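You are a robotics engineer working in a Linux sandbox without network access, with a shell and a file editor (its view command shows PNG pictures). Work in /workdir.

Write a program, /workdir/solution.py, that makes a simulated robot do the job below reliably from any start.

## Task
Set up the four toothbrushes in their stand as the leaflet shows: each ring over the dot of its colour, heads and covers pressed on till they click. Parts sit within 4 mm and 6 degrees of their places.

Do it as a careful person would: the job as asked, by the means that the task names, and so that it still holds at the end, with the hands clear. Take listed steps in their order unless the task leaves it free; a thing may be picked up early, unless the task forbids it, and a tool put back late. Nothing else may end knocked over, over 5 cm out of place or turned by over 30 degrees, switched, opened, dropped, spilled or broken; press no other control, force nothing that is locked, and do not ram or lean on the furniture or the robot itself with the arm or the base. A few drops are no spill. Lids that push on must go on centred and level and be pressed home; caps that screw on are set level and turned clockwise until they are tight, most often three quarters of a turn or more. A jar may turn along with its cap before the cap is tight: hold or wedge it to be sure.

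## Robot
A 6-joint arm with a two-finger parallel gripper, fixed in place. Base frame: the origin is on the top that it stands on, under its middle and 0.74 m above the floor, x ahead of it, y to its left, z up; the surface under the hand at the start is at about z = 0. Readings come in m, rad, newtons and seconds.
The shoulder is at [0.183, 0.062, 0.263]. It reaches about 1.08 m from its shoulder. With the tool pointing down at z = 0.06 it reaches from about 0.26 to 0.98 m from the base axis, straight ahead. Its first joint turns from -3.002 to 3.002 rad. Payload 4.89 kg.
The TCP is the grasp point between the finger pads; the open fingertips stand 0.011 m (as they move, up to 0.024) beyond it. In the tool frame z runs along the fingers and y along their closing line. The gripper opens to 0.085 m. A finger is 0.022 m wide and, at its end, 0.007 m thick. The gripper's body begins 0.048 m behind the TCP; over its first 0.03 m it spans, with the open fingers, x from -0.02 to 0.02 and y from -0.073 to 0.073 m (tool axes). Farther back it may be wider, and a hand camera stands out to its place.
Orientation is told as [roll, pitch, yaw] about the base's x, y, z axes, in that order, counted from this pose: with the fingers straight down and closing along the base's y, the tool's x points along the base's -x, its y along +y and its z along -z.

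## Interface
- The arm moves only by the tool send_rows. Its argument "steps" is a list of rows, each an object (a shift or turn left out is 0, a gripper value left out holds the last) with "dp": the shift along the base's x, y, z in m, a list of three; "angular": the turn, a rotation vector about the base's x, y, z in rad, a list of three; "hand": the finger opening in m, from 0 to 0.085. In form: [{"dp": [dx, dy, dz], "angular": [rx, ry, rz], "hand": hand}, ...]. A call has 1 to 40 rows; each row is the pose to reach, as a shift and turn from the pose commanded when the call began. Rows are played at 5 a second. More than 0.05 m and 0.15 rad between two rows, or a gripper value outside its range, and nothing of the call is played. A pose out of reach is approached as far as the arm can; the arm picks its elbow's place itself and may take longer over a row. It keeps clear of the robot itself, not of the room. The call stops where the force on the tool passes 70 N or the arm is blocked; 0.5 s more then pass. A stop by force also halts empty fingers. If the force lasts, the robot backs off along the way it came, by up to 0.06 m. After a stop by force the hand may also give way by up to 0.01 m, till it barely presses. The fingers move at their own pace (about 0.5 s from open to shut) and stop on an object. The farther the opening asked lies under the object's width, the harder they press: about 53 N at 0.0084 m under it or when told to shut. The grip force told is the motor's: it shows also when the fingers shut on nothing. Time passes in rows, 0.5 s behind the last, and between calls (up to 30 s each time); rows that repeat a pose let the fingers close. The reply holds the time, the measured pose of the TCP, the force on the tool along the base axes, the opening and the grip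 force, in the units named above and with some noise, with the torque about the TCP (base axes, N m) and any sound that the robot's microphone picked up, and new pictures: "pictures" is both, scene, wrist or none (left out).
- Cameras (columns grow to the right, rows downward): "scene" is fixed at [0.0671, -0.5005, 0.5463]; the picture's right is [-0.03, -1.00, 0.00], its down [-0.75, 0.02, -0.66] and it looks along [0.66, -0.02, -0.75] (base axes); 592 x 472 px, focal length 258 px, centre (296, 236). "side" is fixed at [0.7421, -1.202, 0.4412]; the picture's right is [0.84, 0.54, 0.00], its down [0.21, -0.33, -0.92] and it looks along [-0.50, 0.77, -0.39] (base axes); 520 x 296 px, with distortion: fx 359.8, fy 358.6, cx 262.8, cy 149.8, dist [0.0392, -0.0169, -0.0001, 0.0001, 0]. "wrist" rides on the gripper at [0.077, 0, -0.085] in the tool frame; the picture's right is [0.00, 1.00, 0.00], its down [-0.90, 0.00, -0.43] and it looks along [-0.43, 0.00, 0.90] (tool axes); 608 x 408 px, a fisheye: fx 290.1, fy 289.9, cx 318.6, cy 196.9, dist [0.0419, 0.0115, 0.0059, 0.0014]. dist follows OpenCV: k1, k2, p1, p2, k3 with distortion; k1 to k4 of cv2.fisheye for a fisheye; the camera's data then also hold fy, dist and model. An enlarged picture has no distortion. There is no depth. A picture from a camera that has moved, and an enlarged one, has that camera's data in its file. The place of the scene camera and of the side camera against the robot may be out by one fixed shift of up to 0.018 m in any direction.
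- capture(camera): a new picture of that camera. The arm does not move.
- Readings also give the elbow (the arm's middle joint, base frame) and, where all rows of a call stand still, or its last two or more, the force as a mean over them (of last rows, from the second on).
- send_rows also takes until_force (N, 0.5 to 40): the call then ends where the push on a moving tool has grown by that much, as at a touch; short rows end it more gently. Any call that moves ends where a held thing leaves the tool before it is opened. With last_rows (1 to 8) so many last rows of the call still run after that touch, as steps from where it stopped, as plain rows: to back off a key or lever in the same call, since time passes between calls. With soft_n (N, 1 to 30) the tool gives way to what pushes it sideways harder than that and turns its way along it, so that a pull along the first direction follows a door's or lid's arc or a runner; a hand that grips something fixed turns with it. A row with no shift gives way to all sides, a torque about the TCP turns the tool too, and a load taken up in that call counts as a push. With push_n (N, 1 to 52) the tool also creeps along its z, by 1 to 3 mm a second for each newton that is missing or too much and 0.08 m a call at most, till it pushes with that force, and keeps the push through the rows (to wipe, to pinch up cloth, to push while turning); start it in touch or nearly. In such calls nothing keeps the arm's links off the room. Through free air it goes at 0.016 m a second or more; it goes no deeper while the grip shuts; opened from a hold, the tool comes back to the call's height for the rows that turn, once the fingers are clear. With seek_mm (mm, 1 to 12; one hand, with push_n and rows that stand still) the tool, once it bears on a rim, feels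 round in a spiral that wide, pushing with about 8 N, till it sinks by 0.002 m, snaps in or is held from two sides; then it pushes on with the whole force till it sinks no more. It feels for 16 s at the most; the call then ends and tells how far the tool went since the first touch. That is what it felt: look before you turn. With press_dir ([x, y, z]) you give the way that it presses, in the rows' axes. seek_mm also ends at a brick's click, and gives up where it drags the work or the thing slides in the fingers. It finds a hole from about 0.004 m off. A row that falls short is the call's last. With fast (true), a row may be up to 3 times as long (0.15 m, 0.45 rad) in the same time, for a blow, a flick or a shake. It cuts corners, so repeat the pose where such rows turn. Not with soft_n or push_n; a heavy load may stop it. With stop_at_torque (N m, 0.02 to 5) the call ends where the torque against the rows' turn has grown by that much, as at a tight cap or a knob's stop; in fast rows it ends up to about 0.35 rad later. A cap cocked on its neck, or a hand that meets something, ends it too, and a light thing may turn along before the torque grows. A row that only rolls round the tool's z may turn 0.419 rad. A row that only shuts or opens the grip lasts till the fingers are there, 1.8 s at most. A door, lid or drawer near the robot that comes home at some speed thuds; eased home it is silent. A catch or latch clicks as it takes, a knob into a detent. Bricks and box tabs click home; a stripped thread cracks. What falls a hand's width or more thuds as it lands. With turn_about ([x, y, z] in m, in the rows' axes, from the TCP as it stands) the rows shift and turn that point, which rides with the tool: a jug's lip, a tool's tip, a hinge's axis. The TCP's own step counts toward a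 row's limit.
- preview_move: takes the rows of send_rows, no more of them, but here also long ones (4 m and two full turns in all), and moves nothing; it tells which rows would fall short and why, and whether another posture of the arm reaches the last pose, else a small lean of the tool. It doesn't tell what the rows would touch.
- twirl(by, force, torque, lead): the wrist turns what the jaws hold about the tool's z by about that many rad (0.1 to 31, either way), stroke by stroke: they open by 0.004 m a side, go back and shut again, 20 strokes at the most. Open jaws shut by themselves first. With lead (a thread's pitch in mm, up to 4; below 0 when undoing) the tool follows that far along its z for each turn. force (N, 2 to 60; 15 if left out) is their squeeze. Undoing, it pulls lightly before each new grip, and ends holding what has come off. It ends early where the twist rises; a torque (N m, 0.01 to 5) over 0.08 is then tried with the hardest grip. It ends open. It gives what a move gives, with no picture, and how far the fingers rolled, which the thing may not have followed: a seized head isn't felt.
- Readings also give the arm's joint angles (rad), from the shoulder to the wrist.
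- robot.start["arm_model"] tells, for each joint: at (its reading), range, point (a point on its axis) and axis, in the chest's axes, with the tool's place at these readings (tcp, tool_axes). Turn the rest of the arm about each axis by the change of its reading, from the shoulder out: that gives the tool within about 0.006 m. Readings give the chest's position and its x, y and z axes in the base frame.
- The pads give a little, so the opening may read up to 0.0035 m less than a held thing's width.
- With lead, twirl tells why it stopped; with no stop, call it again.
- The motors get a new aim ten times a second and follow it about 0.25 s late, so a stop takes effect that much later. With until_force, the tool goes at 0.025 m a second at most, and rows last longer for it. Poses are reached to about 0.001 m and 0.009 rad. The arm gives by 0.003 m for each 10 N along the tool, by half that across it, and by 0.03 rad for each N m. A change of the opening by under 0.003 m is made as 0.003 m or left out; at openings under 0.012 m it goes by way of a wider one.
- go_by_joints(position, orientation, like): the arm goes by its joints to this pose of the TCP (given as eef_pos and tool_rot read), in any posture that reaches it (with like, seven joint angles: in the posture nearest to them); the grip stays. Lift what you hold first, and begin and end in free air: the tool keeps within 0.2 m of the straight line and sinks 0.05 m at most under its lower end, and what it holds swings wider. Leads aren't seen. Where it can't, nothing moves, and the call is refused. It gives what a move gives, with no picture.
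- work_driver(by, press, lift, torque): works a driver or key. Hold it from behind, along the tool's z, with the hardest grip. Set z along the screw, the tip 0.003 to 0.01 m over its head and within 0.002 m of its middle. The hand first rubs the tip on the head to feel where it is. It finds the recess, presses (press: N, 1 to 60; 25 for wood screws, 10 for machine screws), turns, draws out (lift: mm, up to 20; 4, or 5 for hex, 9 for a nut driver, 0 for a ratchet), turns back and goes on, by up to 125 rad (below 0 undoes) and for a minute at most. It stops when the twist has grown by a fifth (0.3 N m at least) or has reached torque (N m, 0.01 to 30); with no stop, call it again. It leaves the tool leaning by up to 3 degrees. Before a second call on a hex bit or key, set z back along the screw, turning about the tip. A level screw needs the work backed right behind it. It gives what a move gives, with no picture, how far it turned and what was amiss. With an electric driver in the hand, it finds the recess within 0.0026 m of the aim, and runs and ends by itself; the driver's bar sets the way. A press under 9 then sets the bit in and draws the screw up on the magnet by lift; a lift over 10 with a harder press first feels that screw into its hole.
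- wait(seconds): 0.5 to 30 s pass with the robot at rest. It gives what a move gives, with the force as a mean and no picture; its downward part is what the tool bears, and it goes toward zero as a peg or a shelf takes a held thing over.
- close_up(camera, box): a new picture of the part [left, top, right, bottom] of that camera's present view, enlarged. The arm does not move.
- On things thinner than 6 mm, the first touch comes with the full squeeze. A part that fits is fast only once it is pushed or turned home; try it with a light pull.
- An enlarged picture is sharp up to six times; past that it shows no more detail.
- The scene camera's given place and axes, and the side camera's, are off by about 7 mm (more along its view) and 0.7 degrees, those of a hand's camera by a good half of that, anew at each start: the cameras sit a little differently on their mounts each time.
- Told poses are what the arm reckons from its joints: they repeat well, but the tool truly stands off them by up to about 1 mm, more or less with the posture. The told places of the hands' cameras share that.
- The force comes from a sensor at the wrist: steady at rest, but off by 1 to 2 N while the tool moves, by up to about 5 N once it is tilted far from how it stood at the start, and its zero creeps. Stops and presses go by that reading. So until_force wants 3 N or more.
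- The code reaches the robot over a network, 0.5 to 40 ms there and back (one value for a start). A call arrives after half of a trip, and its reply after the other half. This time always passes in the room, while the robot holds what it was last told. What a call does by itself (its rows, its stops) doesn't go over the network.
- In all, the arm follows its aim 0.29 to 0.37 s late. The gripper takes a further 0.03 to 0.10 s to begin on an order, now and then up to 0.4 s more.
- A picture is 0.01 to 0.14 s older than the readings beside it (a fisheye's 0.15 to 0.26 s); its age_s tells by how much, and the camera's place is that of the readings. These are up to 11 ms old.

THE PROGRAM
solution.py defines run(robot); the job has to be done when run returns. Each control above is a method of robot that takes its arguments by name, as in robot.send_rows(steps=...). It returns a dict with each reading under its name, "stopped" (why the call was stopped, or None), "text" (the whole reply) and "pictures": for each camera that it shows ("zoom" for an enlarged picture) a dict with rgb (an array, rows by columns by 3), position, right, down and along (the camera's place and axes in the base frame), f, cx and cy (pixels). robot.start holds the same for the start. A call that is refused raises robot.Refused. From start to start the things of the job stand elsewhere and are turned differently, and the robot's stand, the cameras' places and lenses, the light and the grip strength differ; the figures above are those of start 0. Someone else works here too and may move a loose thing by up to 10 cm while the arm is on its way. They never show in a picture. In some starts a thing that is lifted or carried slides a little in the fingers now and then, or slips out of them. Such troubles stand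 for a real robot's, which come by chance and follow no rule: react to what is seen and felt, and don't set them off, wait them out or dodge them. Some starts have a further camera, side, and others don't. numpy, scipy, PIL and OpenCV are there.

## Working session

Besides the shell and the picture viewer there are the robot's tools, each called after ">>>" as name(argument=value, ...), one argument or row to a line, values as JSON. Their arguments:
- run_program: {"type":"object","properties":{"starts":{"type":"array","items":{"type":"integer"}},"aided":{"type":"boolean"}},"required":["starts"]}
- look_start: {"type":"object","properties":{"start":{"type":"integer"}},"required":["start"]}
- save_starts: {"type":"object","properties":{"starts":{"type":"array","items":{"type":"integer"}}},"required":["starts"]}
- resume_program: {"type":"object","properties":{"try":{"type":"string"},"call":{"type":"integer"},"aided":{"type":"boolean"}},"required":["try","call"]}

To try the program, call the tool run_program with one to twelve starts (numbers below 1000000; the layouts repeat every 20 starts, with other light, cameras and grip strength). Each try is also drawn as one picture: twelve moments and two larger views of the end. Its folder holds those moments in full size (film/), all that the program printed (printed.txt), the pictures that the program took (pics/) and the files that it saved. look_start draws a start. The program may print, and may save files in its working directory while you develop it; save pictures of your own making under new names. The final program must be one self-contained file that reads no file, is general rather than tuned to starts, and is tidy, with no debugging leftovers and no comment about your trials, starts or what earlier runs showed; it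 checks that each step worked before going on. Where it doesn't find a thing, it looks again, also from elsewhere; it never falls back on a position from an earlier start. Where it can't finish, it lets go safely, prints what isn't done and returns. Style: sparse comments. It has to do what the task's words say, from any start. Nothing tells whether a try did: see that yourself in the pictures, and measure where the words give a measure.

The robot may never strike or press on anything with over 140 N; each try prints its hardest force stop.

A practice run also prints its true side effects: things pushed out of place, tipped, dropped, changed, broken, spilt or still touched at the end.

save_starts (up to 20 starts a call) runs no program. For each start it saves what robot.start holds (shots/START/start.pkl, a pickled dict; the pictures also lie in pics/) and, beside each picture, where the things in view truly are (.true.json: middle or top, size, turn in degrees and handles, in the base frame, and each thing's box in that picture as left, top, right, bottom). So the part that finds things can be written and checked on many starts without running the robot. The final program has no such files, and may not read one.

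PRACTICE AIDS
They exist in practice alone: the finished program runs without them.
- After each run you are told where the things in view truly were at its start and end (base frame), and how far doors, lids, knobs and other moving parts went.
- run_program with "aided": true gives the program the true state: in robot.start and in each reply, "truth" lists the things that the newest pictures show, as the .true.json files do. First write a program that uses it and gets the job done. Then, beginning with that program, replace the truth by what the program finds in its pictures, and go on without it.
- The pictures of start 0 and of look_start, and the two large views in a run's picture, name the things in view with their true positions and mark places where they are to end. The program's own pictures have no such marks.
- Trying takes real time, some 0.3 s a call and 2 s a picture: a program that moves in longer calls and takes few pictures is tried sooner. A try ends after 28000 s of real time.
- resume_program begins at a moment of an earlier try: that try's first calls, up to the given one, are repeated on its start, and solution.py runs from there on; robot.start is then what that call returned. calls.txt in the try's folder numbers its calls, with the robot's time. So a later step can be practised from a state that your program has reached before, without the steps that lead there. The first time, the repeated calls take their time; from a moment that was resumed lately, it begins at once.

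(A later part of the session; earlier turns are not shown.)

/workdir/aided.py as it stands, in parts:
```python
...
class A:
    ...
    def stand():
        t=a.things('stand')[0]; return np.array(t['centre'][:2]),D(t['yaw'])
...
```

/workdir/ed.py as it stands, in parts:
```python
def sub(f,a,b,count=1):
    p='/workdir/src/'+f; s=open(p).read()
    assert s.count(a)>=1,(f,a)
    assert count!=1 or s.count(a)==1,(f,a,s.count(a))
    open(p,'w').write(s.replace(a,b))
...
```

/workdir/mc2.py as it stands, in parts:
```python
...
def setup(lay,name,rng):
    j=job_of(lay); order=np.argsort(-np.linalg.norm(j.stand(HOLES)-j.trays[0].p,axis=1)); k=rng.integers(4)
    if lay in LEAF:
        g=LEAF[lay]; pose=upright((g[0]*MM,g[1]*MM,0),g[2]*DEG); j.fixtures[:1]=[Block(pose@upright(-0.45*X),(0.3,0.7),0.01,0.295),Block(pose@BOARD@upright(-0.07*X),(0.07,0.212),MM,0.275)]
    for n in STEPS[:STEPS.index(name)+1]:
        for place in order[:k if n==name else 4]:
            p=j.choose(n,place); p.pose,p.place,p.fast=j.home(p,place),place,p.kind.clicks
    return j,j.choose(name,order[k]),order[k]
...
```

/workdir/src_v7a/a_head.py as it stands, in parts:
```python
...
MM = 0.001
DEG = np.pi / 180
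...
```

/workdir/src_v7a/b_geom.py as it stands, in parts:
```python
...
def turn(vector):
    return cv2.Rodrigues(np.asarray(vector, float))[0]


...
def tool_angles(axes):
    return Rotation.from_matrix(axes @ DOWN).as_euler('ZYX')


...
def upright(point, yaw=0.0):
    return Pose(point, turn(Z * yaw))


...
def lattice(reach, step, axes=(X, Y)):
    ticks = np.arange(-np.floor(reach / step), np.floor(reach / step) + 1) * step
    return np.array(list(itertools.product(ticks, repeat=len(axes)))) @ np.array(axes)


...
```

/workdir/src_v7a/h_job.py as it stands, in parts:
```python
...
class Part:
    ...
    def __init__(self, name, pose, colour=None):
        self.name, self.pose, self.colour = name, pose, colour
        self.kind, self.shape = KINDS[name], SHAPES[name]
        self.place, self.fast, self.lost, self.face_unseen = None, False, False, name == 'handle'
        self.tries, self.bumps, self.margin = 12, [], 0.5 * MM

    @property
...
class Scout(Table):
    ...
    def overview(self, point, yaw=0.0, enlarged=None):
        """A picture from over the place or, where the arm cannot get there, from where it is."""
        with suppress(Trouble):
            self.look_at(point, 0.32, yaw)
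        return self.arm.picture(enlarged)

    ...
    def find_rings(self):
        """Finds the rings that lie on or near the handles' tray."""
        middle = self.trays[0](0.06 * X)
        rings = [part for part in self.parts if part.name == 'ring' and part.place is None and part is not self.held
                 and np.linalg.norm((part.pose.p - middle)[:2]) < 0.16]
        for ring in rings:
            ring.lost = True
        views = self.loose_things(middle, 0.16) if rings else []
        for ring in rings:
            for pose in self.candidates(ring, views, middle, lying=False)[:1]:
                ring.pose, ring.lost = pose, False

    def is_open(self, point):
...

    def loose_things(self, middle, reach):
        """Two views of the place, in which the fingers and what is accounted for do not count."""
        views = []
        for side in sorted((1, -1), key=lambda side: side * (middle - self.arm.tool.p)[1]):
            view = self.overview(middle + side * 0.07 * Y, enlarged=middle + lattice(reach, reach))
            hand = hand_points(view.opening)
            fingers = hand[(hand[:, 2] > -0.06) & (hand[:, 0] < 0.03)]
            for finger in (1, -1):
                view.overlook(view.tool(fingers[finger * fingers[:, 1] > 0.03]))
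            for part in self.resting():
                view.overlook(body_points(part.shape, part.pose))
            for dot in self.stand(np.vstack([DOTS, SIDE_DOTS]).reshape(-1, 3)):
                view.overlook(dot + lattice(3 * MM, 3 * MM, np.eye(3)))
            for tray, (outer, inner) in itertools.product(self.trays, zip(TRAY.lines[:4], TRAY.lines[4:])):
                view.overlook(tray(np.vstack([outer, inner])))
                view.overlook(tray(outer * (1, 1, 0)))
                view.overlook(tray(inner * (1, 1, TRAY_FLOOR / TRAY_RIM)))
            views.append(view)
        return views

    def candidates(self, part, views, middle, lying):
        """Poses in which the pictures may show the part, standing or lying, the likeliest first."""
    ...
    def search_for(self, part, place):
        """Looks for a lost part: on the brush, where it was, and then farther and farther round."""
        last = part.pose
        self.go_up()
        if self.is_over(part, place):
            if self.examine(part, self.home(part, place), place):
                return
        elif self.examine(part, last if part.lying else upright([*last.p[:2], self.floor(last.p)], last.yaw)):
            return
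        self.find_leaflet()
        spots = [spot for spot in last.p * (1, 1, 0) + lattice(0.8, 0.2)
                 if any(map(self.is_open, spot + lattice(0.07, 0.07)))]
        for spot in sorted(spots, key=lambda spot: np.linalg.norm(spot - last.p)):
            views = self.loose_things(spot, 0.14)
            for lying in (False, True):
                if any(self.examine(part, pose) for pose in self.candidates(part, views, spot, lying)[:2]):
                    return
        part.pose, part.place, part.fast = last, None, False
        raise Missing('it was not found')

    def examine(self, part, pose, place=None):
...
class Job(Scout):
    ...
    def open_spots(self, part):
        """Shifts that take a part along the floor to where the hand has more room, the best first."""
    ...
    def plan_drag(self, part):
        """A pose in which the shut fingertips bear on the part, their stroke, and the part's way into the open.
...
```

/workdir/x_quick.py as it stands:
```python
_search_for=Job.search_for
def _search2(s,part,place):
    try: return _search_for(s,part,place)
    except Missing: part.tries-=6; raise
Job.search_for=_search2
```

```bash
cd /workdir && grep -n "fit tray" runs/055_start11/trace.txt | grep -- "-7[0-9][0-9]\." | awk 'NR%4==1' | cut -c1-110 | head -20; grep -n "NEW" runs/055_start11/trace.txt | cut -c1-120; cat > d4.py <<'E'
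from mc2 import *
rng=np.random.default_rng(1); j,part,place=setup(11,'ring',rng)
print(j.trays[0].p, j.trays[0].yaw/DEG, j.stand.p, j.stand.yaw/DEG)
part.pose=upright((0.2815,-0.676,0.0044))
s=j.open_spots(part); print(len(s), (s[:14]*1000).round())
tool,stroke,way=j.plan_drag(part); print(stroke*1000,tool_angles(tool.R)/DEG)
E
python3 d4.py
```

```text
43: 18      fit tray [ 330.1 -786.7   -0. ] yaw -7.8 tilt 0.0 share 0.47 
382:119       fit tray [ 329.9 -786.9   -0. ] yaw -7.7 tilt 0.0 share 0.54 
569:183       fit tray [ 329.6 -788.1   -0. ] yaw -7.7 tilt 0.0 share 0.54 
709:227       fit tray [ 331.2 -786.9   -0. ] yaw -8.1 tilt 0.0 share 0.54 
848:271       fit tray [ 330.5 -785.6   -0. ] yaw -8.1 tilt 0.0 share 0.55 
987:315       fit tray [ 330.4 -789.    -0. ] yaw -7.9 tilt 0.0 share 0.52 
1113:347       fit tray [ 330.  -789.5   -0. ] yaw -7.7 tilt 0.0 share 0.53 
363:113       NEW blue marker ring [ 282. -676.    8.] -128.0 0
479:153       NEW blue marker ring [ 285. -673.    8.] -129.0 0
696:223     NEW blue marker ring [ 287. -669.    8.] -130.0 0
1037:329       NEW blue marker ring [ 281. -681.    8.] -138.0 0
1217:380       NEW pink marker ring [ 356. -884.    9.] 82.0 0
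1509:481       NEW travel cover [ 491. -466.   13.] 4.0 90
1515:482     NEW travel cover [ 589. -461.   13.] 3.0 90
1518:483      NEW travel cover [ 593. -461.   13.] 4.0 90
1742:540        NEW travel cover [ 513. -459.   43.] 72.0 0
[ 0.33 -0.79  0.  ] -7.0 [ 0.33 -0.57  0.  ] -83.0
14 [[  4.   2.   0.]
 [  3.   4.   0.]
 [  1.   5.   0.]
 [  0.   5.   0.]
 [  4.   4.   0.]
 [ -1.   5.   0.]
 [  3.  10.   0.]
 [  5.   9.   0.]
 [  0.  10.   0.]
 [  7.   7.   0.]
 [ -4. -14.   0.]
 [ -3.  -4.   0.]
 [ -3. -10.   0.]
 [ -1.  -5.   0.]]Traceback (most recent call last):
  File "/workdir/d4.py", line 6, in <module>
    tool,stroke,way=j.plan_drag(part); print(stroke*1000,tool_angles(tool.R)/DEG)
                    ~~~~~~~~~~~^^^^^^
  File "<string>", line 1602, in plan_drag
dev.Trouble: there is no way to get at it
```

```bash
cd /workdir && cat > /tmp/e.py <<'E'
from ed import *
sub('src/h_job.py','''        """Finds the rings that lie on or near the handles' tray."""
        middle = self.trays[0](0.06 * X)
        rings = [part for part in self.parts if part.name == 'ring' and part.place is None and part is not self.held
                 and np.linalg.norm((part.pose.p - middle)[:2]) < 0.16]
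        for ring in rings:
            ring.lost = True
        views = self.loose_things(middle, 0.16) if rings else []
        for ring in rings:
            for pose in self.candidates(ring, views, middle, lying=False)[:1]:
                ring.pose, ring.lost = pose, False
''','''        """Finds the rings that lie flat on or near the handles' tray.
        One that seems to be where a close look has missed it stays lost."""
        middle = self.trays[0](0.06 * X)
        rings = [part for part in self.parts if part.name == 'ring' and part.place is None and part is not self.held
                 and not part.lying and np.linalg.norm((part.pose.p - middle)[:2]) < 0.16]
        missed = [ring for ring in rings if ring.lost]
        for ring in rings:
            ring.lost = True
        views = self.loose_things(middle, 0.16) if rings else []
        for ring in rings:
            for pose in self.candidates(ring, views, middle, lying=False)[:1]:
                ring.pose, ring.lost = pose, ring in missed and np.linalg.norm(pose.p - ring.pose.p) < 0.008
''')
E
cat ed.py; PYTHONPATH=/workdir python3 /tmp/e.py && python3 build.py dbg.py x_cfg.py x_drop.py x_quick.py && python3 -c "import solution" && echo built; diff <(sed -n '/^# ---- development wrapper: lets/,$p' runs/055_start18/solution.py) <(sed -n '/^# ---- development wrapper: lets/,$p' solution.py); grep -n "^SEED" runs/055_start18/solution.py solution.py
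```

```text
def sub(f,a,b,count=1):
    p='/workdir/src/'+f; s=open(p).read()
    assert s.count(a)>=1,(f,a)
    assert count!=1 or s.count(a)==1,(f,a,s.count(a))
    open(p,'w').write(s.replace(a,b))
def between(f,a,b,new):
    p='/workdir/src/'+f; s=open(p).read()
    i=s.index(a); j=s.index(b,i+1) if b else len(s)
    open(p,'w').write(s[:i]+new+s[j:])
1,33d0
< # ---- development wrapper: lets parts go on the way
< _rng=np.random.default_rng(SEED); _done=set(); _send=Arm.send; _put=Job.put; _plan=dict(left=None)
< def _put2(s,part,place):
<     key=(part.name,place)
<     if key not in _done and _rng.random()<ODDS[part.name]:
<         _plan['left']='lift' if _rng.random()<LIFT else 'carry'
<     _done.add(key); _plan['calls']=0
<     try: return _put(s,part,place)
<     finally: _plan['left']=None
< def _send2(s,poses,**o):
<     if _plan['left']:
<         _plan['calls']+=1
<         if _plan['calls']==(1 if _plan['left']=='lift' else 2):
<             k=int(_rng.integers(1,max(2,len(poses)-1))); k=k if _plan['left']!='lift' else max(k,min(3,len(poses)-2)); wob=np.r_[_rng.uniform(-WOB,WOB,2),0]*(_plan['left']=='lift'); poses=[p.shifted(wob*(i>=k-1)) for i,p in enumerate(poses)]; _plan['left']=None; job=_S['job']; poses=poses[:k+3]
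<             rows=[{'dp':(p.p-s.aim.p).tolist(),'angular':turn_of(p.R@s.aim.R.T).tolist(),'hand':s.opening if i<k else job.held.kind.width+0.006} for i,p in enumerate(poses)]
<             _say('LET GO',job.held.name,'row',k,poses[k].p*1000)
<             try: s.read(s.robot.send_rows(steps=rows))
<             except s.robot.Refused: return _send(s,poses,**o)
<             s.aim=s.tool
<             raise Dropped('test drop')
<     return _send(s,poses,**o)
< Job.put=_put2; Arm.send=_send2
< _run2=run
< def run(robot):
<     global _rng
<     _rng=np.random.default_rng(SEED+int(robot.start['pictures']['scene']['rgb'][::7,::7].sum())); _run2(robot)
< 
< 
< _search_for=Job.search_for
< def _search2(s,part,place):
<     try: return _search_for(s,part,place)
<     except Missing: part.tries-=6; raise
< Job.search_for=_search2
runs/055_start18/solution.py:2023:SEED=11; LIFT=0.3; WOB=0.003; NSTEPS=4; ODDS=dict(handle=0,ring=0.25,head=0.25,cover=0.25)Traceback (most recent call last):
  File "/tmp/e.py", line 2, in <module>
    sub('src/h_job.py','''        """Finds the rings that lie on or near the handles' tray."""
    ~~~^^^^^^^^^^^^^^^^^^^^^^^^^^^^^^^^^^^^^^^^^^^^^^^^^^^^^^^^^^^^^^^^^^^^^^^^^^^^^^^^^^^^^^^
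            middle = self.trays[0](0.06 * X)
            ^^^^^^^^^^^^^^^^^^^^^^^^^^^^^^^^
    ...<19 lines>...
                    ring.pose, ring.lost = pose, ring in missed and np.linalg.norm(pose.p - ring.pose.p) < 0.008
                    ^^^^^^^^^^^^^^^^^^^^^^^^^^^^^^^^^^^^^^^^^^^^^^^^^^^^^^^^^^^^^^^^^^^^^^^^^^^^^^^^^^^^^^^^^^^^
    ''')
    ^^^^
  File "/workdir/ed.py", line 2, in sub
    p='/workdir/src/'+f; s=open(p).read()
                           ~~~~^^^
FileNotFoundError: [Errno 2] No such file or directory: '/workdir/src/src/h_job.py'
```

```bash
cd /workdir && sed -i "s#'src/h_job.py'#'h_job.py'#" /tmp/e.py && PYTHONPATH=/workdir python3 /tmp/e.py && python3 build.py dbg.py x_cfg.py x_drop.py x_quick.py && python3 -c "import solution" && echo built; grep -n "^SEED" solution.py
```

```text
built
2025:SEED=11; LIFT=0.3; WOB=0.003; NSTEPS=4; ODDS=dict(handle=0,ring=0.25,head=0.25,cover=0.25)
```

>>> run_program(
  starts=[18,4,6,9,12,16],
  aided=true,
)

```text
start 18: the program ran to its end; ended at 1713 s after 897 calls; force stops 0; side effects: none; picture: runs/056_start18/film.png
truly, at the start (base frame, m): toothbrush stand middle [0.335, -0.543, 0.018], turned 9.0 degrees; toothbrush handle middle [0.297, -0.83, 0.078], turned 90.0 degrees; blue marker ring middle [0.357, -0.684, 0.008], turned -16.0 degrees; toothbrush handle middle [0.297, -0.77, 0.078], turned 90.0 degrees; pink marker ring middle [0.373, -0.83, 0.008], turned 90.0 degrees; toothbrush handle middle [0.297, -0.71, 0.078], turned 90.0 degrees; green marker ring middle [0.373, -0.65, 0.008], turned 90.0 degrees; toothbrush handle middle [0.297, -0.65, 0.078], turned 90.0 degrees; orange marker ring middle [0.465, -0.726, 0.004], turned 68.0 degrees; sonic brush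 head middle [0.374, -0.25, 0.037], turned 90.0 degrees; travel cover middle [0.297, -0.25, 0.047], turned 90.0 degrees; sonic brush head middle [0.374, -0.19, 0.037], turned 90.0 degrees; travel cover middle [0.297, -0.19, 0.047], turned 90.0 degrees; sonic brush head middle [0.374, -0.13, 0.037], turned 90.0 degrees; travel cover middle [0.297, -0.13, 0.047], turned 90.0 degrees; sonic brush head middle [0.374, -0.07, 0.037], turned 90.0 degrees
truly, at the end (base frame, m): toothbrush stand middle [0.335, -0.543, 0.018], turned 9.0 degrees; toothbrush handle middle [0.305, -0.547, 0.082], turned 9.0 degrees; blue marker ring middle [0.246, -0.557, 0.13], turned -57.0 degrees; toothbrush handle middle [0.246, -0.557, 0.082], turned 9.0 degrees; pink marker ring middle [0.305, -0.547, 0.13], turned 131.0 degrees; toothbrush handle middle [0.365, -0.538, 0.082], turned 9.0 degrees; green marker ring middle [0.365, -0.538, 0.13], turned -31.0 degrees; toothbrush handle middle [0.424, -0.53, 0.082], turned 10.0 degrees; orange marker ring middle [0.425, -0.529, 0.13], turned -31.0 degrees; sonic brush head middle [0.424, -0.53, 0.168], turned 9.0 degrees; travel cover middle [0.424, -0.53, 0.163], turned -2.0 degrees; sonic brush head middle [0.365, -0.539, 0.168], turned 9.0 degrees; travel cover middle [0.365, -0.538, 0.163], turned -82.0 degrees; sonic brush head middle [0.246, -0.558, 0.168], turned 9.0 degrees; travel cover middle [0.246, -0.557, 0.163], turned -31.0 degrees; sonic brush head middle [0.305, -0.548, 0.168], turned 8.0 degrees
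real 1836 s, cpu 192 s, pictures 189

start 4: the program ran to its end; ended at 672 s after 427 calls; force stops 0; side effects: none; picture: runs/056_start4/film.png
truly, at the start (base frame, m): toothbrush stand middle [0.396, -0.557, 0.018], turned 133.0 degrees; toothbrush handle middle [0.297, -0.93, 0.078], turned 90.0 degrees; blue marker ring middle [0.387, -0.869, 0.008], turned 63.0 degrees; toothbrush handle middle [0.297, -0.87, 0.078], turned 90.0 degrees; pink marker ring middle [0.373, -0.93, 0.008], turned 90.0 degrees; toothbrush handle middle [0.297, -0.81, 0.078], turned 90.0 degrees; green marker ring middle [0.373, -0.75, 0.008], turned 90.0 degrees; toothbrush handle middle [0.297, -0.75, 0.078], turned 90.0 degrees; orange marker ring middle [0.432, -0.857, 0.004], turned 3.0 degrees; sonic brush head middle [0.374, -0.35, 0.037], turned 90.0 degrees; travel cover middle [0.297, -0.35, 0.047], turned 90.0 degrees; sonic brush head middle [0.374, -0.29, 0.037], turned 90.0 degrees; travel cover middle [0.297, -0.29, 0.047], turned 90.0 degrees; sonic brush head middle [0.374, -0.23, 0.037], turned 90.0 degrees; travel cover middle [0.297, -0.23, 0.047], turned 90.0 degrees; sonic brush head middle [0.374, -0.17, 0.037], turned 90.0 degrees
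truly, at the end (base frame, m): toothbrush stand middle [0.396, -0.557, 0.018], turned 133.0 degrees; toothbrush handle middle [0.458, -0.623, 0.082], turned 132.0 degrees; blue marker ring middle [0.458, -0.623, 0.13], turned 114.0 degrees; toothbrush handle middle [0.416, -0.578, 0.082], turned 132.0 degrees; pink marker ring middle [0.416, -0.578, 0.13], turned 68.0 degrees; toothbrush handle middle [0.375, -0.535, 0.082], turned 133.0 degrees; green marker ring middle [0.375, -0.535, 0.13], turned 83.0 degrees; toothbrush handle middle [0.334, -0.492, 0.082], turned 132.0 degrees; orange marker ring middle [0.334, -0.492, 0.13], turned 86.0 degrees; sonic brush head middle [0.335, -0.491, 0.168], turned 133.0 degrees; travel cover middle [0.334, -0.492, 0.163], turned 122.0 degrees; sonic brush head middle [0.375, -0.535, 0.168], turned 133.0 degrees; travel cover middle [0.375, -0.535, 0.163], turned 133.0 degrees; sonic brush head middle [0.416, -0.578, 0.168], turned 133.0 degrees; travel cover middle [0.416, -0.578, 0.163], turned 132.0 degrees; sonic brush head middle [0.458, -0.622, 0.168], turned 134.0 degrees
real 766 s, cpu 43 s, pictures 106

start 6: the program ran to its end; ended at 850 s after 482 calls; force stops 0; side effects: none; picture: runs/056_start6/film.png
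truly, at the start (base frame, m): toothbrush stand middle [0.323, -0.565, 0.018], turned 133.0 degrees; toothbrush handle middle [0.297, -0.93, 0.078], turned 90.0 degrees; blue marker ring middle [0.355, -0.801, 0.008], turned 137.0 degrees; toothbrush handle middle [0.297, -0.87, 0.078], turned 90.0 degrees; pink marker ring middle [0.373, -0.93, 0.008], turned 90.0 degrees; toothbrush handle middle [0.297, -0.81, 0.078], turned 90.0 degrees; green marker ring middle [0.373, -0.75, 0.008], turned 90.0 degrees; toothbrush handle middle [0.297, -0.75, 0.078], turned 90.0 degrees; orange marker ring middle [0.451, -0.833, 0.004], turned -3.0 degrees; sonic brush head middle [0.374, -0.35, 0.037], turned 90.0 degrees; travel cover middle [0.297, -0.35, 0.047], turned 90.0 degrees; sonic brush head middle [0.374, -0.29, 0.037], turned 90.0 degrees; travel cover middle [0.297, -0.29, 0.047], turned 90.0 degrees; sonic brush head middle [0.374, -0.23, 0.037], turned 90.0 degrees; travel cover middle [0.297, -0.23, 0.047], turned 90.0 degrees; sonic brush head middle [0.374, -0.17, 0.037], turned 90.0 degrees
truly, at the end (base frame, m): toothbrush stand middle [0.323, -0.565, 0.018], turned 133.0 degrees; toothbrush handle middle [0.384, -0.631, 0.082], turned 132.0 degrees; blue marker ring middle [0.384, -0.631, 0.13], turned -111.0 degrees; toothbrush handle middle [0.343, -0.587, 0.082], turned 133.0 degrees; pink marker ring middle [0.343, -0.588, 0.13], turned -33.0 degrees; toothbrush handle middle [0.303, -0.543, 0.082], turned 132.0 degrees; green marker ring middle [0.303, -0.543, 0.13], turned 133.0 degrees; toothbrush handle middle [0.262, -0.5, 0.082], turned 132.0 degrees; orange marker ring middle [0.262, -0.5, 0.13], turned 71.0 degrees; sonic brush head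 middle [0.262, -0.499, 0.168], turned 133.0 degrees; travel cover middle [0.262, -0.5, 0.163], turned 122.0 degrees; sonic brush head middle [0.303, -0.543, 0.168], turned 133.0 degrees; travel cover middle [0.303, -0.543, 0.163], turned 42.0 degrees; sonic brush head middle [0.343, -0.587, 0.168], turned 133.0 degrees; travel cover middle [0.343, -0.587, 0.163], turned 42.0 degrees; sonic brush head middle [0.385, -0.63, 0.168], turned 134.0 degrees
real 939 s, cpu 94 s, pictures 123

start 9: the program ran to its end; ended at 580 s after 356 calls; force stops 0; side effects: none; picture: runs/056_start9/film.png
truly, at the start (base frame, m): toothbrush stand middle [0.398, -0.478, 0.018], turned -123.0 degrees; toothbrush handle middle [0.297, -0.88, 0.078], turned 90.0 degrees; blue marker ring middle [0.451, -0.74, 0.004], turned -39.0 degrees; toothbrush handle middle [0.297, -0.82, 0.078], turned 90.0 degrees; pink marker ring middle [0.373, -0.88, 0.008], turned 90.0 degrees; toothbrush handle middle [0.297, -0.76, 0.078], turned 90.0 degrees; green marker ring middle [0.373, -0.7, 0.008], turned 90.0 degrees; toothbrush handle middle [0.297, -0.7, 0.078], turned 90.0 degrees; orange marker ring middle [0.457, -0.785, 0.004], turned -166.0 degrees; sonic brush head middle [0.374, -0.3, 0.037], turned 90.0 degrees; travel cover middle [0.297, -0.3, 0.047], turned 90.0 degrees; sonic brush head middle [0.374, -0.24, 0.037], turned 90.0 degrees; travel cover middle [0.297, -0.24, 0.047], turned 90.0 degrees; sonic brush head middle [0.374, -0.18, 0.037], turned 90.0 degrees; travel cover middle [0.297, -0.18, 0.047], turned 90.0 degrees; sonic brush head middle [0.374, -0.12, 0.037], turned 90.0 degrees
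truly, at the end (base frame, m): toothbrush stand middle [0.398, -0.478, 0.018], turned -123.0 degrees; toothbrush handle middle [0.349, -0.554, 0.082], turned -125.0 degrees; blue marker ring middle [0.448, -0.403, 0.13], turned 140.0 degrees; toothbrush handle middle [0.382, -0.503, 0.082], turned -123.0 degrees; pink marker ring middle [0.415, -0.453, 0.13], turned -21.0 degrees; toothbrush handle middle [0.414, -0.453, 0.082], turned -122.0 degrees; green marker ring middle [0.383, -0.504, 0.13], turned -126.0 degrees; toothbrush handle middle [0.448, -0.403, 0.082], turned -122.0 degrees; orange marker ring middle [0.349, -0.554, 0.13], turned -19.0 degrees; sonic brush head middle [0.448, -0.402, 0.168], turned -123.0 degrees; travel cover middle [0.448, -0.403, 0.163], turned 156.0 degrees; sonic brush head middle [0.414, -0.453, 0.168], turned -123.0 degrees; travel cover middle [0.414, -0.453, 0.163], turned 146.0 degrees; sonic brush head middle [0.382, -0.503, 0.168], turned -124.0 degrees; travel cover middle [0.382, -0.503, 0.163], turned 146.0 degrees; sonic brush head middle [0.348, -0.554, 0.168], turned -123.0 degrees
real 693 s, cpu 34 s, pictures 85

start 12: the program ran to its end; ended at 1218 s after 610 calls; force stops 0; side effects: none; picture: runs/056_start12/film.png
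truly, at the start (base frame, m): toothbrush stand middle [0.302, -0.565, 0.018], turned 177.0 degrees; toothbrush handle middle [0.247, -0.88, 0.078], turned 90.0 degrees; blue marker ring middle [0.373, -0.705, 0.004], turned 138.0 degrees; toothbrush handle middle [0.247, -0.82, 0.078], turned 90.0 degrees; pink marker ring middle [0.323, -0.88, 0.008], turned 90.0 degrees; toothbrush handle middle [0.247, -0.76, 0.078], turned 90.0 degrees; green marker ring middle [0.323, -0.7, 0.008], turned 90.0 degrees; toothbrush handle middle [0.247, -0.7, 0.078], turned 90.0 degrees; orange marker ring middle [0.407, -0.748, 0.004], turned 169.0 degrees; sonic brush head middle [0.334, -0.308, 0.037], turned 94.0 degrees; travel cover middle [0.257, -0.314, 0.047], turned 94.0 degrees; sonic brush head middle [0.329, -0.248, 0.037], turned 94.0 degrees; travel cover middle [0.253, -0.254, 0.047], turned 94.0 degrees; sonic brush head middle [0.325, -0.188, 0.037], turned 94.0 degrees; travel cover middle [0.249, -0.194, 0.047], turned 94.0 degrees; sonic brush head middle [0.321, -0.129, 0.037], turned 94.0 degrees
truly, at the end (base frame, m): toothbrush stand middle [0.302, -0.565, 0.018], turned 177.0 degrees; toothbrush handle middle [0.272, -0.565, 0.082], turned 178.0 degrees; blue marker ring middle [0.392, -0.57, 0.13], turned -104.0 degrees; toothbrush handle middle [0.331, -0.567, 0.082], turned 177.0 degrees; pink marker ring middle [0.331, -0.567, 0.13], turned -154.0 degrees; toothbrush handle middle [0.211, -0.562, 0.082], turned 177.0 degrees; green marker ring middle [0.271, -0.564, 0.13], turned -27.0 degrees; toothbrush handle middle [0.392, -0.57, 0.082], turned 178.0 degrees; orange marker ring middle [0.211, -0.561, 0.13], turned -133.0 degrees; sonic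 brush head middle [0.392, -0.569, 0.168], turned 178.0 degrees; travel cover middle [0.392, -0.57, 0.163], turned 96.0 degrees; sonic brush head middle [0.211, -0.561, 0.168], turned 177.0 degrees; travel cover middle [0.211, -0.562, 0.163], turned 166.0 degrees; sonic brush head middle [0.332, -0.566, 0.168], turned 178.0 degrees; travel cover middle [0.332, -0.567, 0.163], turned 156.0 degrees; sonic brush head middle [0.272, -0.564, 0.168], turned 178.0 degrees
real 1361 s, cpu 233 s, pictures 156

start 16: the program ran to its end; ended at 3309 s after 1292 calls; force stops 0; side effects: none; picture: runs/056_start16/film.png
truly, at the start (base frame, m): toothbrush stand middle [0.335, -0.499, 0.018], turned -58.0 degrees; toothbrush handle middle [0.301, -0.885, 0.078], turned 92.0 degrees; blue marker ring middle [0.425, -0.806, 0.004], turned -82.0 degrees; toothbrush handle middle [0.299, -0.825, 0.078], turned 92.0 degrees; pink marker ring middle [0.377, -0.882, 0.008], turned 92.0 degrees; toothbrush handle middle [0.296, -0.765, 0.078], turned 92.0 degrees; green marker ring middle [0.37, -0.702, 0.008], turned 92.0 degrees; toothbrush handle middle [0.294, -0.705, 0.078], turned 92.0 degrees; orange marker ring middle [0.453, -0.765, 0.004], turned 176.0 degrees; sonic brush head middle [0.374, -0.3, 0.037], turned 90.0 degrees; travel cover middle [0.297, -0.3, 0.047], turned 90.0 degrees; sonic brush head middle [0.374, -0.24, 0.037], turned 90.0 degrees; travel cover middle [0.297, -0.24, 0.047], turned 90.0 degrees; sonic brush head middle [0.374, -0.18, 0.037], turned 90.0 degrees; travel cover middle [0.297, -0.18, 0.047], turned 90.0 degrees; sonic brush head middle [0.374, -0.12, 0.037], turned 90.0 degrees
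truly, at the end (base frame, m): toothbrush stand middle [0.335, -0.499, 0.018], turned -58.0 degrees; toothbrush handle middle [0.383, -0.575, 0.082], turned -59.0 degrees; blue marker ring middle [0.288, -0.423, 0.13], turned -160.0 degrees; toothbrush handle middle [0.351, -0.524, 0.082], turned -58.0 degrees; pink marker ring middle [0.32, -0.473, 0.13], turned -36.0 degrees; toothbrush handle middle [0.32, -0.473, 0.082], turned -58.0 degrees; green marker ring middle [0.351, -0.524, 0.13], turned 5.0 degrees; toothbrush handle middle [0.288, -0.423, 0.082], turned -57.0 degrees; orange marker ring middle [0.383, -0.575, 0.13], turned 137.0 degrees; sonic brush head middle [0.351, -0.524, 0.168], turned -56.0 degrees; travel cover middle [0.32, -0.473, 0.163], turned -69.0 degrees; sonic brush head middle [0.32, -0.474, 0.168], turned -58.0 degrees; travel cover middle [0.351, -0.524, 0.163], turned -149.0 degrees; sonic brush head middle [0.311, -0.288, 0.012], turned -103.0 degrees; travel cover middle [0.383, -0.575, 0.163], turned -149.0 degrees; sonic brush head middle [0.382, -0.576, 0.168], turned -59.0 degrees
The head of the blue brush is not done: it was not found.
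The cover of the blue brush is not done: it was not put on.
real 3583 s, cpu 1106 s, pictures 366
```

```bash
cd /workdir; python3 summ.py 056 | cut -c1-250 | head -40; grep -n "LET GO\|NEW\|> drag\|! \|> make_room\|> search_for\|> park\|> stand_up" runs/056_start16/trace.txt | cut -c1-150 | head -90
```

```text
== 056_start4
30 [handle 3] Dropped('it slipped out of the fingers')
68 [handle 3] slid 0.0053
102 [handle 1] slid 0.0037
187 [bluering 0] LET GO ring row 2 [ 384.7 -868.3   71.5]
188 [bluering 0] Dropped('test drop')
   handle 3: fit_on×2 review×1 search_for×1 carry×2 enter×2
   bluering 0: fit_on×2 review×1
== 056_start6
127 [pinkring 1] LET GO ring row 19 [ 337.5 -605.9  203.3]
128 [pinkring 1] Dropped('test drop')
286 [head 0] LET GO head row 10 [ 382.8 -554.2  215.7]
287 [head 0] Dropped('test drop')
338 [head 0] slid 0.0075
   pinkring 1: fit_on×2 carry×2 review×1 search_for×1
   head 0: fit_on×2 carry×2 review×1 search_for×1 stand_up×1 park×1
== 056_start9

== 056_start12
145 [greenring 2] LET GO ring row 6 [ 299.1 -635.4  133.1]
146 [greenring 2] Dropped('test drop')
226 [head 3] LET GO head row 8 [ 239.7 -486.8  206.5]
227 [head 3] Dropped('test drop')
317 [head 1] LET GO head row 5 [ 328.2 -378.1  161.7]
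318 [head 1] Dropped('test drop')
383 [head 1] Trouble('the fingers did not close on it')
398 [head 1] Trouble('it is not where it was')
   greenring 2: fit_on×2 carry×2 review×1 search_for×1
   head 3: fit_on×2 carry×2 review×1 search_for×1 stand_up×1 park×1
   head 1: fit_on×4 carry×2 review×3 search_for×2 stand_up×2 park×2
== 056_start16
101 [bluering 0] LET GO ring row 19 [ 323.  -526.3  199.8]
102 [bluering 0] Dropped('test drop')
201 [orangering 3] Trouble('it is not where it was')
221 [orangering 3] LET GO ring row 7 [ 376.8 -643.3  161.8]
222 [orangering 3] Dropped('test drop')
276 [head 0] LET GO head row 22 [ 302.4 -400.4  206.7]
277 [head 0] Dropped('test drop')
656 [head 0] Trouble('the arm could not get there')
1068 [head 0] Missing('it was not found')
318:101       LET GO ring row 19 [ 323.  -526.3  199.8]
319:102       NEW blue marker ring [ 326. -538.   40.] 38.0 0
321:102       ! Dropped('test drop')
322:102      ! Dropped('test drop')
323:102     ! Dropped('test drop')
377:116     > search_for bluering 0
598:198      NEW orange marker ring [ 439. -839.    4.] -178.0 0
612:201       ! Trouble('it is not where it was')
613:201      ! Trouble('it is not where it was')
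614:201     ! Trouble('it is not where it was')
678:221       LET GO ring row 7 [ 376.8 -643.3  161.8]
679:222       NEW orange marker ring [ 384. -639.    4.] -166.0 0
681:222       ! Dropped('test drop')
682:222      ! Dropped('test drop')
683:222     ! Dropped('test drop')
717:232     > search_for orangering 3
846:276       LET GO head row 22 [ 302.4 -400.4  206.7]
847:277       NEW sonic brush head [ 306. -396.   69.] -109.0 0
849:277       ! Dropped('test drop')
850:277      ! Dropped('test drop')
851:277     ! Dropped('test drop')
886:288     > search_for head 0
2444:656        ! Trouble('the arm could not get there')
3862:1068      ! Missing('it was not found')
3863:1068     ! Missing('it was not found')
3998:1113       LET GO head row 12 [ 365.6 -301.9  260.3]
3999:1114       NEW sonic brush head [ 311. -287.   12.] -103.0 87
4001:1114       ! Dropped('test drop')
4002:1114      ! Dropped('test drop')
4003:1114     ! Dropped('test drop')
4037:1124     > search_for head 2
```

```bash
cd /workdir && sed -n 840,960p runs/056_start16/trace.txt | cut -c1-150 | grep -v "fit tray\|fit_slab"; sed -n 3990,4010p runs/056_start16/trace.txt | cut -c1-150; grep -n "NEW" runs/056_start16/trace.txt | tail -5
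```

```text
275       . 3 rows [ 373.2 -299.2   37. ] F [0.1 0.3 0.9] w 12.9  
275     > put head 0
276      . 6 rows [ 372.7 -298.6  108.5] F [0.9 0.7 0.3] w 12.9  
276      > carry head 0
276       > best_turn head
276        = 0.0000
276       LET GO head row 22 [ 302.4 -400.4  206.7]
277       NEW sonic brush head [ 306. -396.   69.] -109.0 0
277       . 25 rows [ 296.2 -409.9  210.9] F [0.6 0.3 0.1] w 18.9 thud 
277       ! Dropped('test drop')
277      ! Dropped('test drop')
277     ! Dropped('test drop')
277    > recover head 0 test drop
278     . 3 rows [ 296.2 -409.7  210.7] F [0.7 0.4 0.1] w 23.7  
279     . 1 rows [ 296.3 -408.9  242.8] F [ 0.6 -0.1  0.2] w 23.7  
279     > review
280      . 15 rows [ 377.1 -498.8  253.4] F [0.5 1.1 0.2] w 84.7  
281      picture 80
281       fit stand [ 335.2 -499.2   -0.9] yaw -147.4 tilt 0.0 share 0.85 | err [ 0.2 -0.2 -0.9] yaw 0.6 (tilt 0)
281       fit stand [ 335.2 -499.2   -0.9] yaw -147.4 tilt 0.0 share 0.85 | err [ 0.2 -0.2 -0.9] yaw 0.6 (tilt 0)
281       = [ 335.2 -499.2   -0.9] yaw -147.4 tilt 0.0
282      . 11 rows [ 376.6 -795.1  230.2] F [0.7 0.6 0.9] w 84.7  
283      picture 81
283       = [ 336.1 -793.5   -0. ] yaw 2.8 tilt 0.0
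284      . 20 rows [ 376.3 -208.9  230.8] F [0.2 0.2 0.2] w 84.7  
285      picture 82
285       = [ 335.  -210.4   -0. ] yaw 0.4 tilt 0.0
285      > find_rings
285     > check_handle 0 0.5681
285      > locate handle 0.5681
286       . 9 rows [ 280.4 -428.3  231.4] F [0.6 0.  0.7] w 84.7  
287       . 4 rows [ 280.3 -427.9  207.9] F [ 0.3 -0.7  1.5] w 84.7  
288       picture 83
288       fit handle [ 288.7 -422.6    7.1] yaw -147.1 tilt 0.1 share 0.70 | err [ 0.6  0.5 -1.4] yaw -0.1 (tilt 0)
288       button -147.1 err -0.1
288       = True
288    > fit_on head 0
288     > search_for head 0
289      . 1 rows [ 280.1 -427.4  230.2] F [ 0.2 -0.1  0.2] w 84.7  
289      > examine head 0
289       > locate_twice head
289        > locate head 0.5000
290         . 5 rows [ 278.4 -427.5  293.4] F [ 0.4 -0.4  0.7] w 84.7  
291         picture 84
291         fit head [ 288.7 -422.5  126. ] yaw -148.0 tilt 0.1 share 0.05 | err [-17.4 -26.5  89.8] yaw 51.0 (tilt 0)
291         fit head [ 288.7 -422.5  125.8] yaw -148.7 tilt 0.1 share 0.06 | err [-17.3 -26.5  89.5] yaw 50.3 (tilt 0)
291         fit head [ 288.6 -422.5  126.8] yaw -148.0 tilt 0.0 share 0.06 | err [-17.3 -26.5  90.6] yaw 51.0 (tilt 0)
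291         fit head [ 288.7 -422.5  126.6] yaw 32.9 tilt 0.1 share 0.06 | err [-17.3 -26.5  90.4] yaw -128.1 (tilt 0)
291         fit head [ 288.7 -422.5  126.6] yaw 33.0 tilt 0.1 share 0.06 | err [-17.3 -26.5  90.4] yaw -128.0 (tilt 0)
291         fit head [ 288.7 -422.5  126.6] yaw 33.0 tilt 0.1 share 0.06 | err [-17.3 -26.5  90.4] yaw -128.0 (tilt 0)
291         = False
291        > locate head -1.2000
292         . 16 rows [ 283.6 -414.3  293.6] F [0.1 0.1 0.5] w 84.7  
293         picture 85
293         fit head [ 289.2 -422.4  126.8] yaw -144.6 tilt 0.3 share 0.19 | err [-16.7 -26.4  90.6] yaw 54.4 (tilt 0)
293         fit head [ 289.2 -422.4  126.9] yaw -144.5 tilt 0.3 share 0.20 | err [-16.7 -26.4  90.6] yaw 54.5 (tilt 0)
293         fit head [ 289.2 -422.4  126.8] yaw -144.6 tilt 0.3 share 0.19 | err [-16.7 -26.4  90.6] yaw 54.4 (tilt 0)
293         fit head [ 288.6 -422.6  128.1] yaw 23.4 tilt 0.3 share 0.26 | err [-17.2 -26.5  91.8] yaw -137.6 (tilt 0)
293         fit head [ 288.7 -422.5  127.7] yaw 23.4 tilt 0.2 share 0.24 | err [-17.2 -26.4  91.4] yaw -137.6 (tilt 0)
293         fit head [ 288.6 -422.6  128.1] yaw 23.4 tilt 0.3 share 0.25 | err [-17.2 -26.5  91.8] yaw -137.6 (tilt 0)
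293         = False
293        = False
293       = False
293      > find_leaflet
294       . 16 rows [ 157.1 -501.8  319. ] F [0.7 1.1 0.4] w 84.7  
295       picture 86
295       fit leaflet [ 137.9 -531.8   -0. ] yaw 4.3 tilt 0.0 share 0.83 
295       fit leaflet [ 137.9 -531.8   -0. ] yaw 4.3 tilt 0.0 share 0.83 
296      . 7 rows [ 337.3 -480.3  235.1] F [0.7 0.7 0.1] w 84.7  
297      . 3 rows [ 337.5 -480.1  218.7] F [0.9 1.  0.5] w 84.7  
298      picture 87
299      . 7 rows [ 337.6 -339.7  232.6] F [0.9 0.  0.7] w 84.7  
300      . 3 rows [ 337.6 -340.2  218.9] F [0.9 0.4 1.6] w 84.7  
301      picture 88
301      > candidates head ['', ''] [ 296.3 -409.9    0. ] False
301       fit stem [ 172.9 -531.3   -0. ] yaw -0.0 tilt 0.0 share 0.04 | err [-133.1 -135.3  -36.3] yaw -161.0 (tilt 0)
301       fit stem [ 198.4 -479.6   -0. ] yaw 0.0 tilt 0.0 share 0.04 | err [-107.6  -83.6  -36.3] yaw -161.0 (tilt 0)
301       fit stem [ 211.5 -399.     0. ] yaw 0.0 tilt 0.0 share 0.07 | err [-94.5  -3.  -36.2] yaw -161.0 (tilt 0)
301       fit stem [ 206.5 -336.7   -0. ] yaw -0.0 tilt 0.0 share 0.07 | err [-99.5  59.3 -36.3] yaw -161.0 (tilt 0)
301       fit stem [ 204.6 -335.3   -0. ] yaw -0.0 tilt 0.0 share 0.06 | err [-101.4   60.7  -36.3] yaw -161.0 (tilt 0)
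301       fit stem [ 264.  -490.2    0. ] yaw 0.0 tilt 0.0 share 0.07 | err [-42.  -94.2 -36.2] yaw -161.0 (tilt 0)
301       fit stem [ 256.5 -457.2   -0. ] yaw -0.0 tilt 0.0 share 0.22 | err [-49.5 -61.2 -36.3] yaw -161.0 (tilt 0)
301       fit stem [ 233.1 -419.1    0. ] yaw -0.0 tilt 0.0 share 0.13 | err [-72.9 -23.1 -36.2] yaw -161.0 (tilt 0)
301       fit stem [ 269.2 -383.4    0. ] yaw 0.0 tilt 0.0 share 0.09 | err [-36.8  12.6 -36.2] yaw -161.0 (tilt 0)
301       fit stem [ 266.1 -328.1    4.4] yaw -0.0 tilt 0.0 share 0.23 | err [-39.9  67.9 -31.8] yaw -161.0 (tilt 0)
301       fit stem [ 309.9 -528.2   -0. ] yaw 0.0 tilt 0.0 share 0.17 | err [   3.9 -132.2  -36.3] yaw -161.0 (tilt 0)
301       fit stem [ 304.6 -455.7   36. ] yaw 0.0 tilt 0.0 share 0.17 | err [ -1.4 -59.7  -0.2] yaw -161.0 (tilt 0)
301       fit stem [ 308.3 -394.4   36. ] yaw -0.0 tilt 0.0 share 0.15 | err [ 2.3  1.6 -0.2] yaw -161.0 (tilt 0)
301       fit stem [ 302.1 -385.9   36. ] yaw -0.0 tilt 0.0 share 0.16 | err [-3.9 10.1 -0.3] yaw -161.0 (tilt 0)
301       fit stem [ 271.2 -324.     4.4] yaw -0.0 tilt 0.0 share 0.19 | err [-34.8  72.  -31.8] yaw -161.0 (tilt 0)
301       fit stem [ 367.8 -506.6   36. ] yaw 0.0 tilt 0.0 share 0.19 | err [  61.8 -110.6   -0.2] yaw -161.0 (tilt 0)
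301       fit stem [ 325.9 -460.2   36. ] yaw 0.0 tilt 0.0 share 0.17 | err [ 19.9 -64.2  -0.2] yaw -161.0 (tilt 0)
301       fit stem [ 323.7 -391.5   -0. ] yaw 0.0 tilt 0.0 share 0.13 | err [ 17.7   4.5 -36.3] yaw -161.0 (tilt 0)
301       fit stem [ 336.7 -334.6    0. ] yaw 0.0 tilt 0.0 share 0.14 | err [ 30.7  61.4 -36.2] yaw -161.0 (tilt 0)
301       fit stem [ 359.7 -332.8    4.4] yaw 0.0 tilt 0.0 share 0.18 | err [ 53.7  63.2 -31.9] yaw -161.0 (tilt 0)
301       fit stem [ 370.6 -507.8   36. ] yaw 0.0 tilt 0.0 share 0.17 | err [  64.6 -111.8   -0.2] yaw -161.0 (tilt 0)
301       fit stem [ 380.2 -484.6    0. ] yaw -0.0 tilt 0.0 share 0.11 | err [ 74.2 -88.6 -36.2] yaw -161.0 (tilt 0)
301       fit stem [ 372.9 -432.3   -0. ] yaw -0.0 tilt 0.0 share 0.09 | err [ 66.9 -36.3 -36.3] yaw -161.0 (tilt 0)
301       fit stem [ 372.6 -342.1   -0. ] yaw 0.0 tilt 0.0 share 0.14 | err [ 66.6  53.9 -36.3] yaw -161.0 (tilt 0)
301       fit stem [ 384.3 -333.2    4.4] yaw 0.0 tilt 0.0 share 0.16 | err [ 10.3 -93.3   0.2] yaw 0.0 (tilt 0)
301       = ['[ 266.1 -328.1    4.4] yaw -0.0 tilt 0.0', '[ 256.5 -457.2   -0. ] yaw -0.0 tilt 0.0']
301      > examine head
301       > locate_twice head
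301        > locate head 0.5000
302         . 10 rows [ 258.4 -332.9  163.9] F [ 1.3 -0.4  1.2] w 84.7  
303         picture 89
303         fit head [ 271.4 -332.9    4.4] yaw 3.8 tilt 0.8 share 0.16 | err [-34.4  62.7 -31.9] yaw -157.2 (tilt 0)
303         fit head [ 271.5 -332.9    4.4] yaw 5.6 tilt 0.7 share 0.16 | err [-34.4  62.7 -31.9] yaw -155.4 (tilt 0)
303         fit head [ 271.5 -332.9    4.4] yaw 2.7 tilt 0.7 share 0.17 | err [-34.5  62.7 -31.9] yaw -158.3 (tilt 0)
303         fit head [ 268.1 -331.5    4.4] yaw -91.2 tilt 0.5 share 0.15 | err [-37.8  64.2 -31.9] yaw 107.8 (tilt 0)
303         fit head [ 268.4 -332.     4.4] yaw -88.5 tilt 0.2 share 0.14 | err [-37.5  64.  -31.8] yaw 110.5 (tilt 0)
303         fit head [ 268.4 -331.8    4.4] yaw -91.9 tilt 0.3 share 0.15 | err [-37.6  64.  -31.9] yaw 107.1 (tilt 0)
1110       . 1 rows [ 373.3 -178.6  108.6] F [ 1.1 -0.2  1.2] w 23.7  
1111       . 16 rows [ 373.1 -179.    36.7] F [1.  0.1 1.1] w 23.7  
1112       . 3 rows [ 373.1 -179.    36.7] F [1.2 0.  1.1] w 12.9  
1112     > put head 2
1113      . 6 rows [ 373.3 -179.   108. ] F [1.5 0.5 1.1] w 12.9  
1113      > carry head 2
1113       > best_turn head
1113        = 0.0000
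1113       LET GO head row 12 [ 365.6 -301.9  260.3]
1114       NEW sonic brush head [ 311. -287.   12.] -103.0 87
1114       . 15 rows [ 364.8 -324.5  260.2] F [0.7 0.4 1.1] w 18.9 thud 
1114       ! Dropped('test drop')
1114      ! Dropped('test drop')
1114     ! Dropped('test drop')
1114    > recover head 2 test drop
1115     . 3 rows [ 364.8 -324.5  260.1] F [0.6 0.6 1.4] w 23.7  
1115     > review
1116      . 13 rows [ 376.2 -498.2  254.1] F [2.  1.4 0.5] w 85.1  
1117      picture 326
1117      > fit_slab <<run_path>.Shape object at 0x7febdfd72a50> 
1117       fit stand [ 335.5 -498.8   -0.9] yaw -147.4 tilt 0.0 share 0.83 | err [ 0.5  0.2 -0.9] yaw 0.6 (tilt 0)
319:102       NEW blue marker ring [ 326. -538.   40.] 38.0 0
598:198      NEW orange marker ring [ 439. -839.    4.] -178.0 0
679:222       NEW orange marker ring [ 384. -639.    4.] -166.0 0
847:277       NEW sonic brush head [ 306. -396.   69.] -109.0 0
3999:1114       NEW sonic brush head [ 311. -287.   12.] -103.0 87
```

```bash
cd /workdir && cat lp.py; grep -n "candidates head" runs/056_start16/trace.txt | tail -4; awk 'NR>4037' runs/056_start16/trace.txt | grep "picture\|fit stem \[ 30[0-9].* -39\|examine\|= True" | head -24 | cut -c1-150; python3 lp.py 056_start16:87,88
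```

```text
import sys,pickle,cv2,numpy as np
rows=[]
for a in sys.argv[1:]:
    run,ids=a.split(':'); L=pickle.load(open(f'/workdir/runs/{run}/log.pkl','rb')); ims=[]
    for i in ids.split(','):
        im=cv2.imdecode(np.frombuffer(L[int(i)]['png'],np.uint8),1); im=cv2.resize(im,(400,400),interpolation=cv2.INTER_AREA); cv2.putText(im,f'{run[-3:]} {i}',(3,18),0,0.6,(0,255,0),2); ims.append(im)
    rows.append(np.hstack(ims))
w=max(r.shape[1] for r in rows)
cv2.imwrite('/workdir/v/a.png',np.vstack([np.pad(r,((0,0),(0,w-r.shape[1]),(0,0))) for r in rows]))
3744:1038      > candidates head ['', ''] [-103.7  190.1    0. ] True
3756:1047      > candidates head ['', ''] [696.3 190.1   0. ] False
3828:1057      > candidates head ['', ''] [696.3 190.1   0. ] True
4083:1140      > candidates head ['', ''] [ 364.8 -324.2    0. ] False
1125      > examine head
1128         picture 330
1131         picture 331
1134       picture 332
1137      picture 333
1140      picture 334
1140       fit stem [ 307.7 -396.7   36. ] yaw 0.0 tilt 0.0 share 0.52 | err [ 1.7 -0.7 -0.3] yaw -161.0 (tilt 0)
1140      > examine head
1143         picture 335
1143         = True
1146         picture 336
1146         = True
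1146        = True
1146       = True
1149        picture 337
1149        = True
1152        picture 338
1152        = True
1159       picture 339
1165       = True
1166      picture 340
1166      = True
1176       picture 341
1176       = True
```

View /workdir/v/a.png

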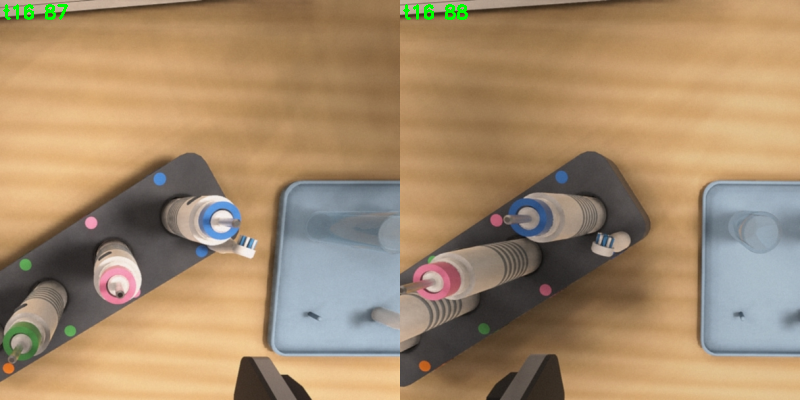

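```bash
cd /workdir && cat > /tmp/e.py <<'E'
from ed import *
sub('h_job.py','''        self.tries, self.bumps, self.margin = 12, [], 0.5 * MM
''','''        self.tries, self.searches, self.bumps, self.margin = 12, 0, [], 0.5 * MM
''')
sub('h_job.py','''    def loose_things(self, middle, reach):
        """Two views of the place, in which the fingers and what is accounted for do not count."""
        views = []
        for side in sorted((1, -1), key=lambda side: side * (middle - self.arm.tool.p)[1]):
            view = self.overview(middle + side * 0.07 * Y, enlarged=middle + lattice(reach, reach))
''','''    def loose_things(self, middle, reach, bearing=0.0):
        """Views of the place from two sides, in which the fingers and what is accounted for do not count."""
        views, aside = [], turn(Z * bearing) @ Y
        for side in sorted((1, -1), key=lambda side: side * aside @ (middle - self.arm.tool.p)):
            view = self.overview(middle + side * 0.07 * aside, enlarged=middle + lattice(reach, reach))
''')
sub('h_job.py','''        """Looks for a lost part: on the brush, where it was, and then farther and farther round."""
''','''        """Looks for a lost part: on the brush, where it was, and then farther and farther round.
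        The nearest spot is seen from four sides, and each further search takes other sides."""
''')
sub('h_job.py','''        for spot in sorted(spots, key=lambda spot: np.linalg.norm(spot - last.p)):
            views = self.loose_things(spot, 0.14)
''','''        spots.sort(key=lambda spot: np.linalg.norm(spot - last.p))
        for i, spot in enumerate(spots[:1] + spots):
            views = self.loose_things(spot, 0.14, (part.searches + 2 * (i == 1)) * np.pi / 4)
''')
sub('h_job.py','''        part.pose, part.place, part.fast = last, None, False
        raise Missing''','''        part.pose, part.place, part.fast = last, None, False
        part.searches += 1
        raise Missing''')
E
PYTHONPATH=/workdir python3 /tmp/e.py && python3 build.py dbg.py x_cfg.py x_drop.py x_quick.py && python3 -c "import solution" && echo built; python3 summ.py 056 | cut -c1-200 | sed -n '/start18/,$p'
```

```text
built
== 056_start18
151 [pinkring 1] LET GO ring row 17 [ 315.4 -606.6  162.9]
152 [pinkring 1] Dropped('test drop')
192 [pinkring 1] HemmedIn('there is no way to take hold of it')
192 [pinkring 1] HemmedIn('there is no way to take hold of it')
214 [pinkring 1] HemmedIn('there is no way to take hold of it')
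214 [pinkring 1] HemmedIn('there is no way to take hold of it')
258 [pinkring 1] Trouble('the fingers met something on the way down')
293 [pinkring 1] Trouble('the fingers met something on the way down')
357 [pinkring 1] Trouble('it could not be stood up')
422 [pinkring 1] Trouble('it could not be stood up')
487 [pinkring 1] Trouble('it could not be stood up')
544 [head 3] LET GO head row 1 [ 383.4 -300.9  127.8]
545 [head 3] Dropped('test drop')
585 [head 3] slid 0.0063
665 [head 3] Trouble('it would not go in')
   pinkring 1: fit_on×9 carry×2 review×8 search_for×3 stand_up×8 drag×2 park×12
   head 3: fit_on×3 carry×5 review×2 search_for×1 enter×16 park×1
```

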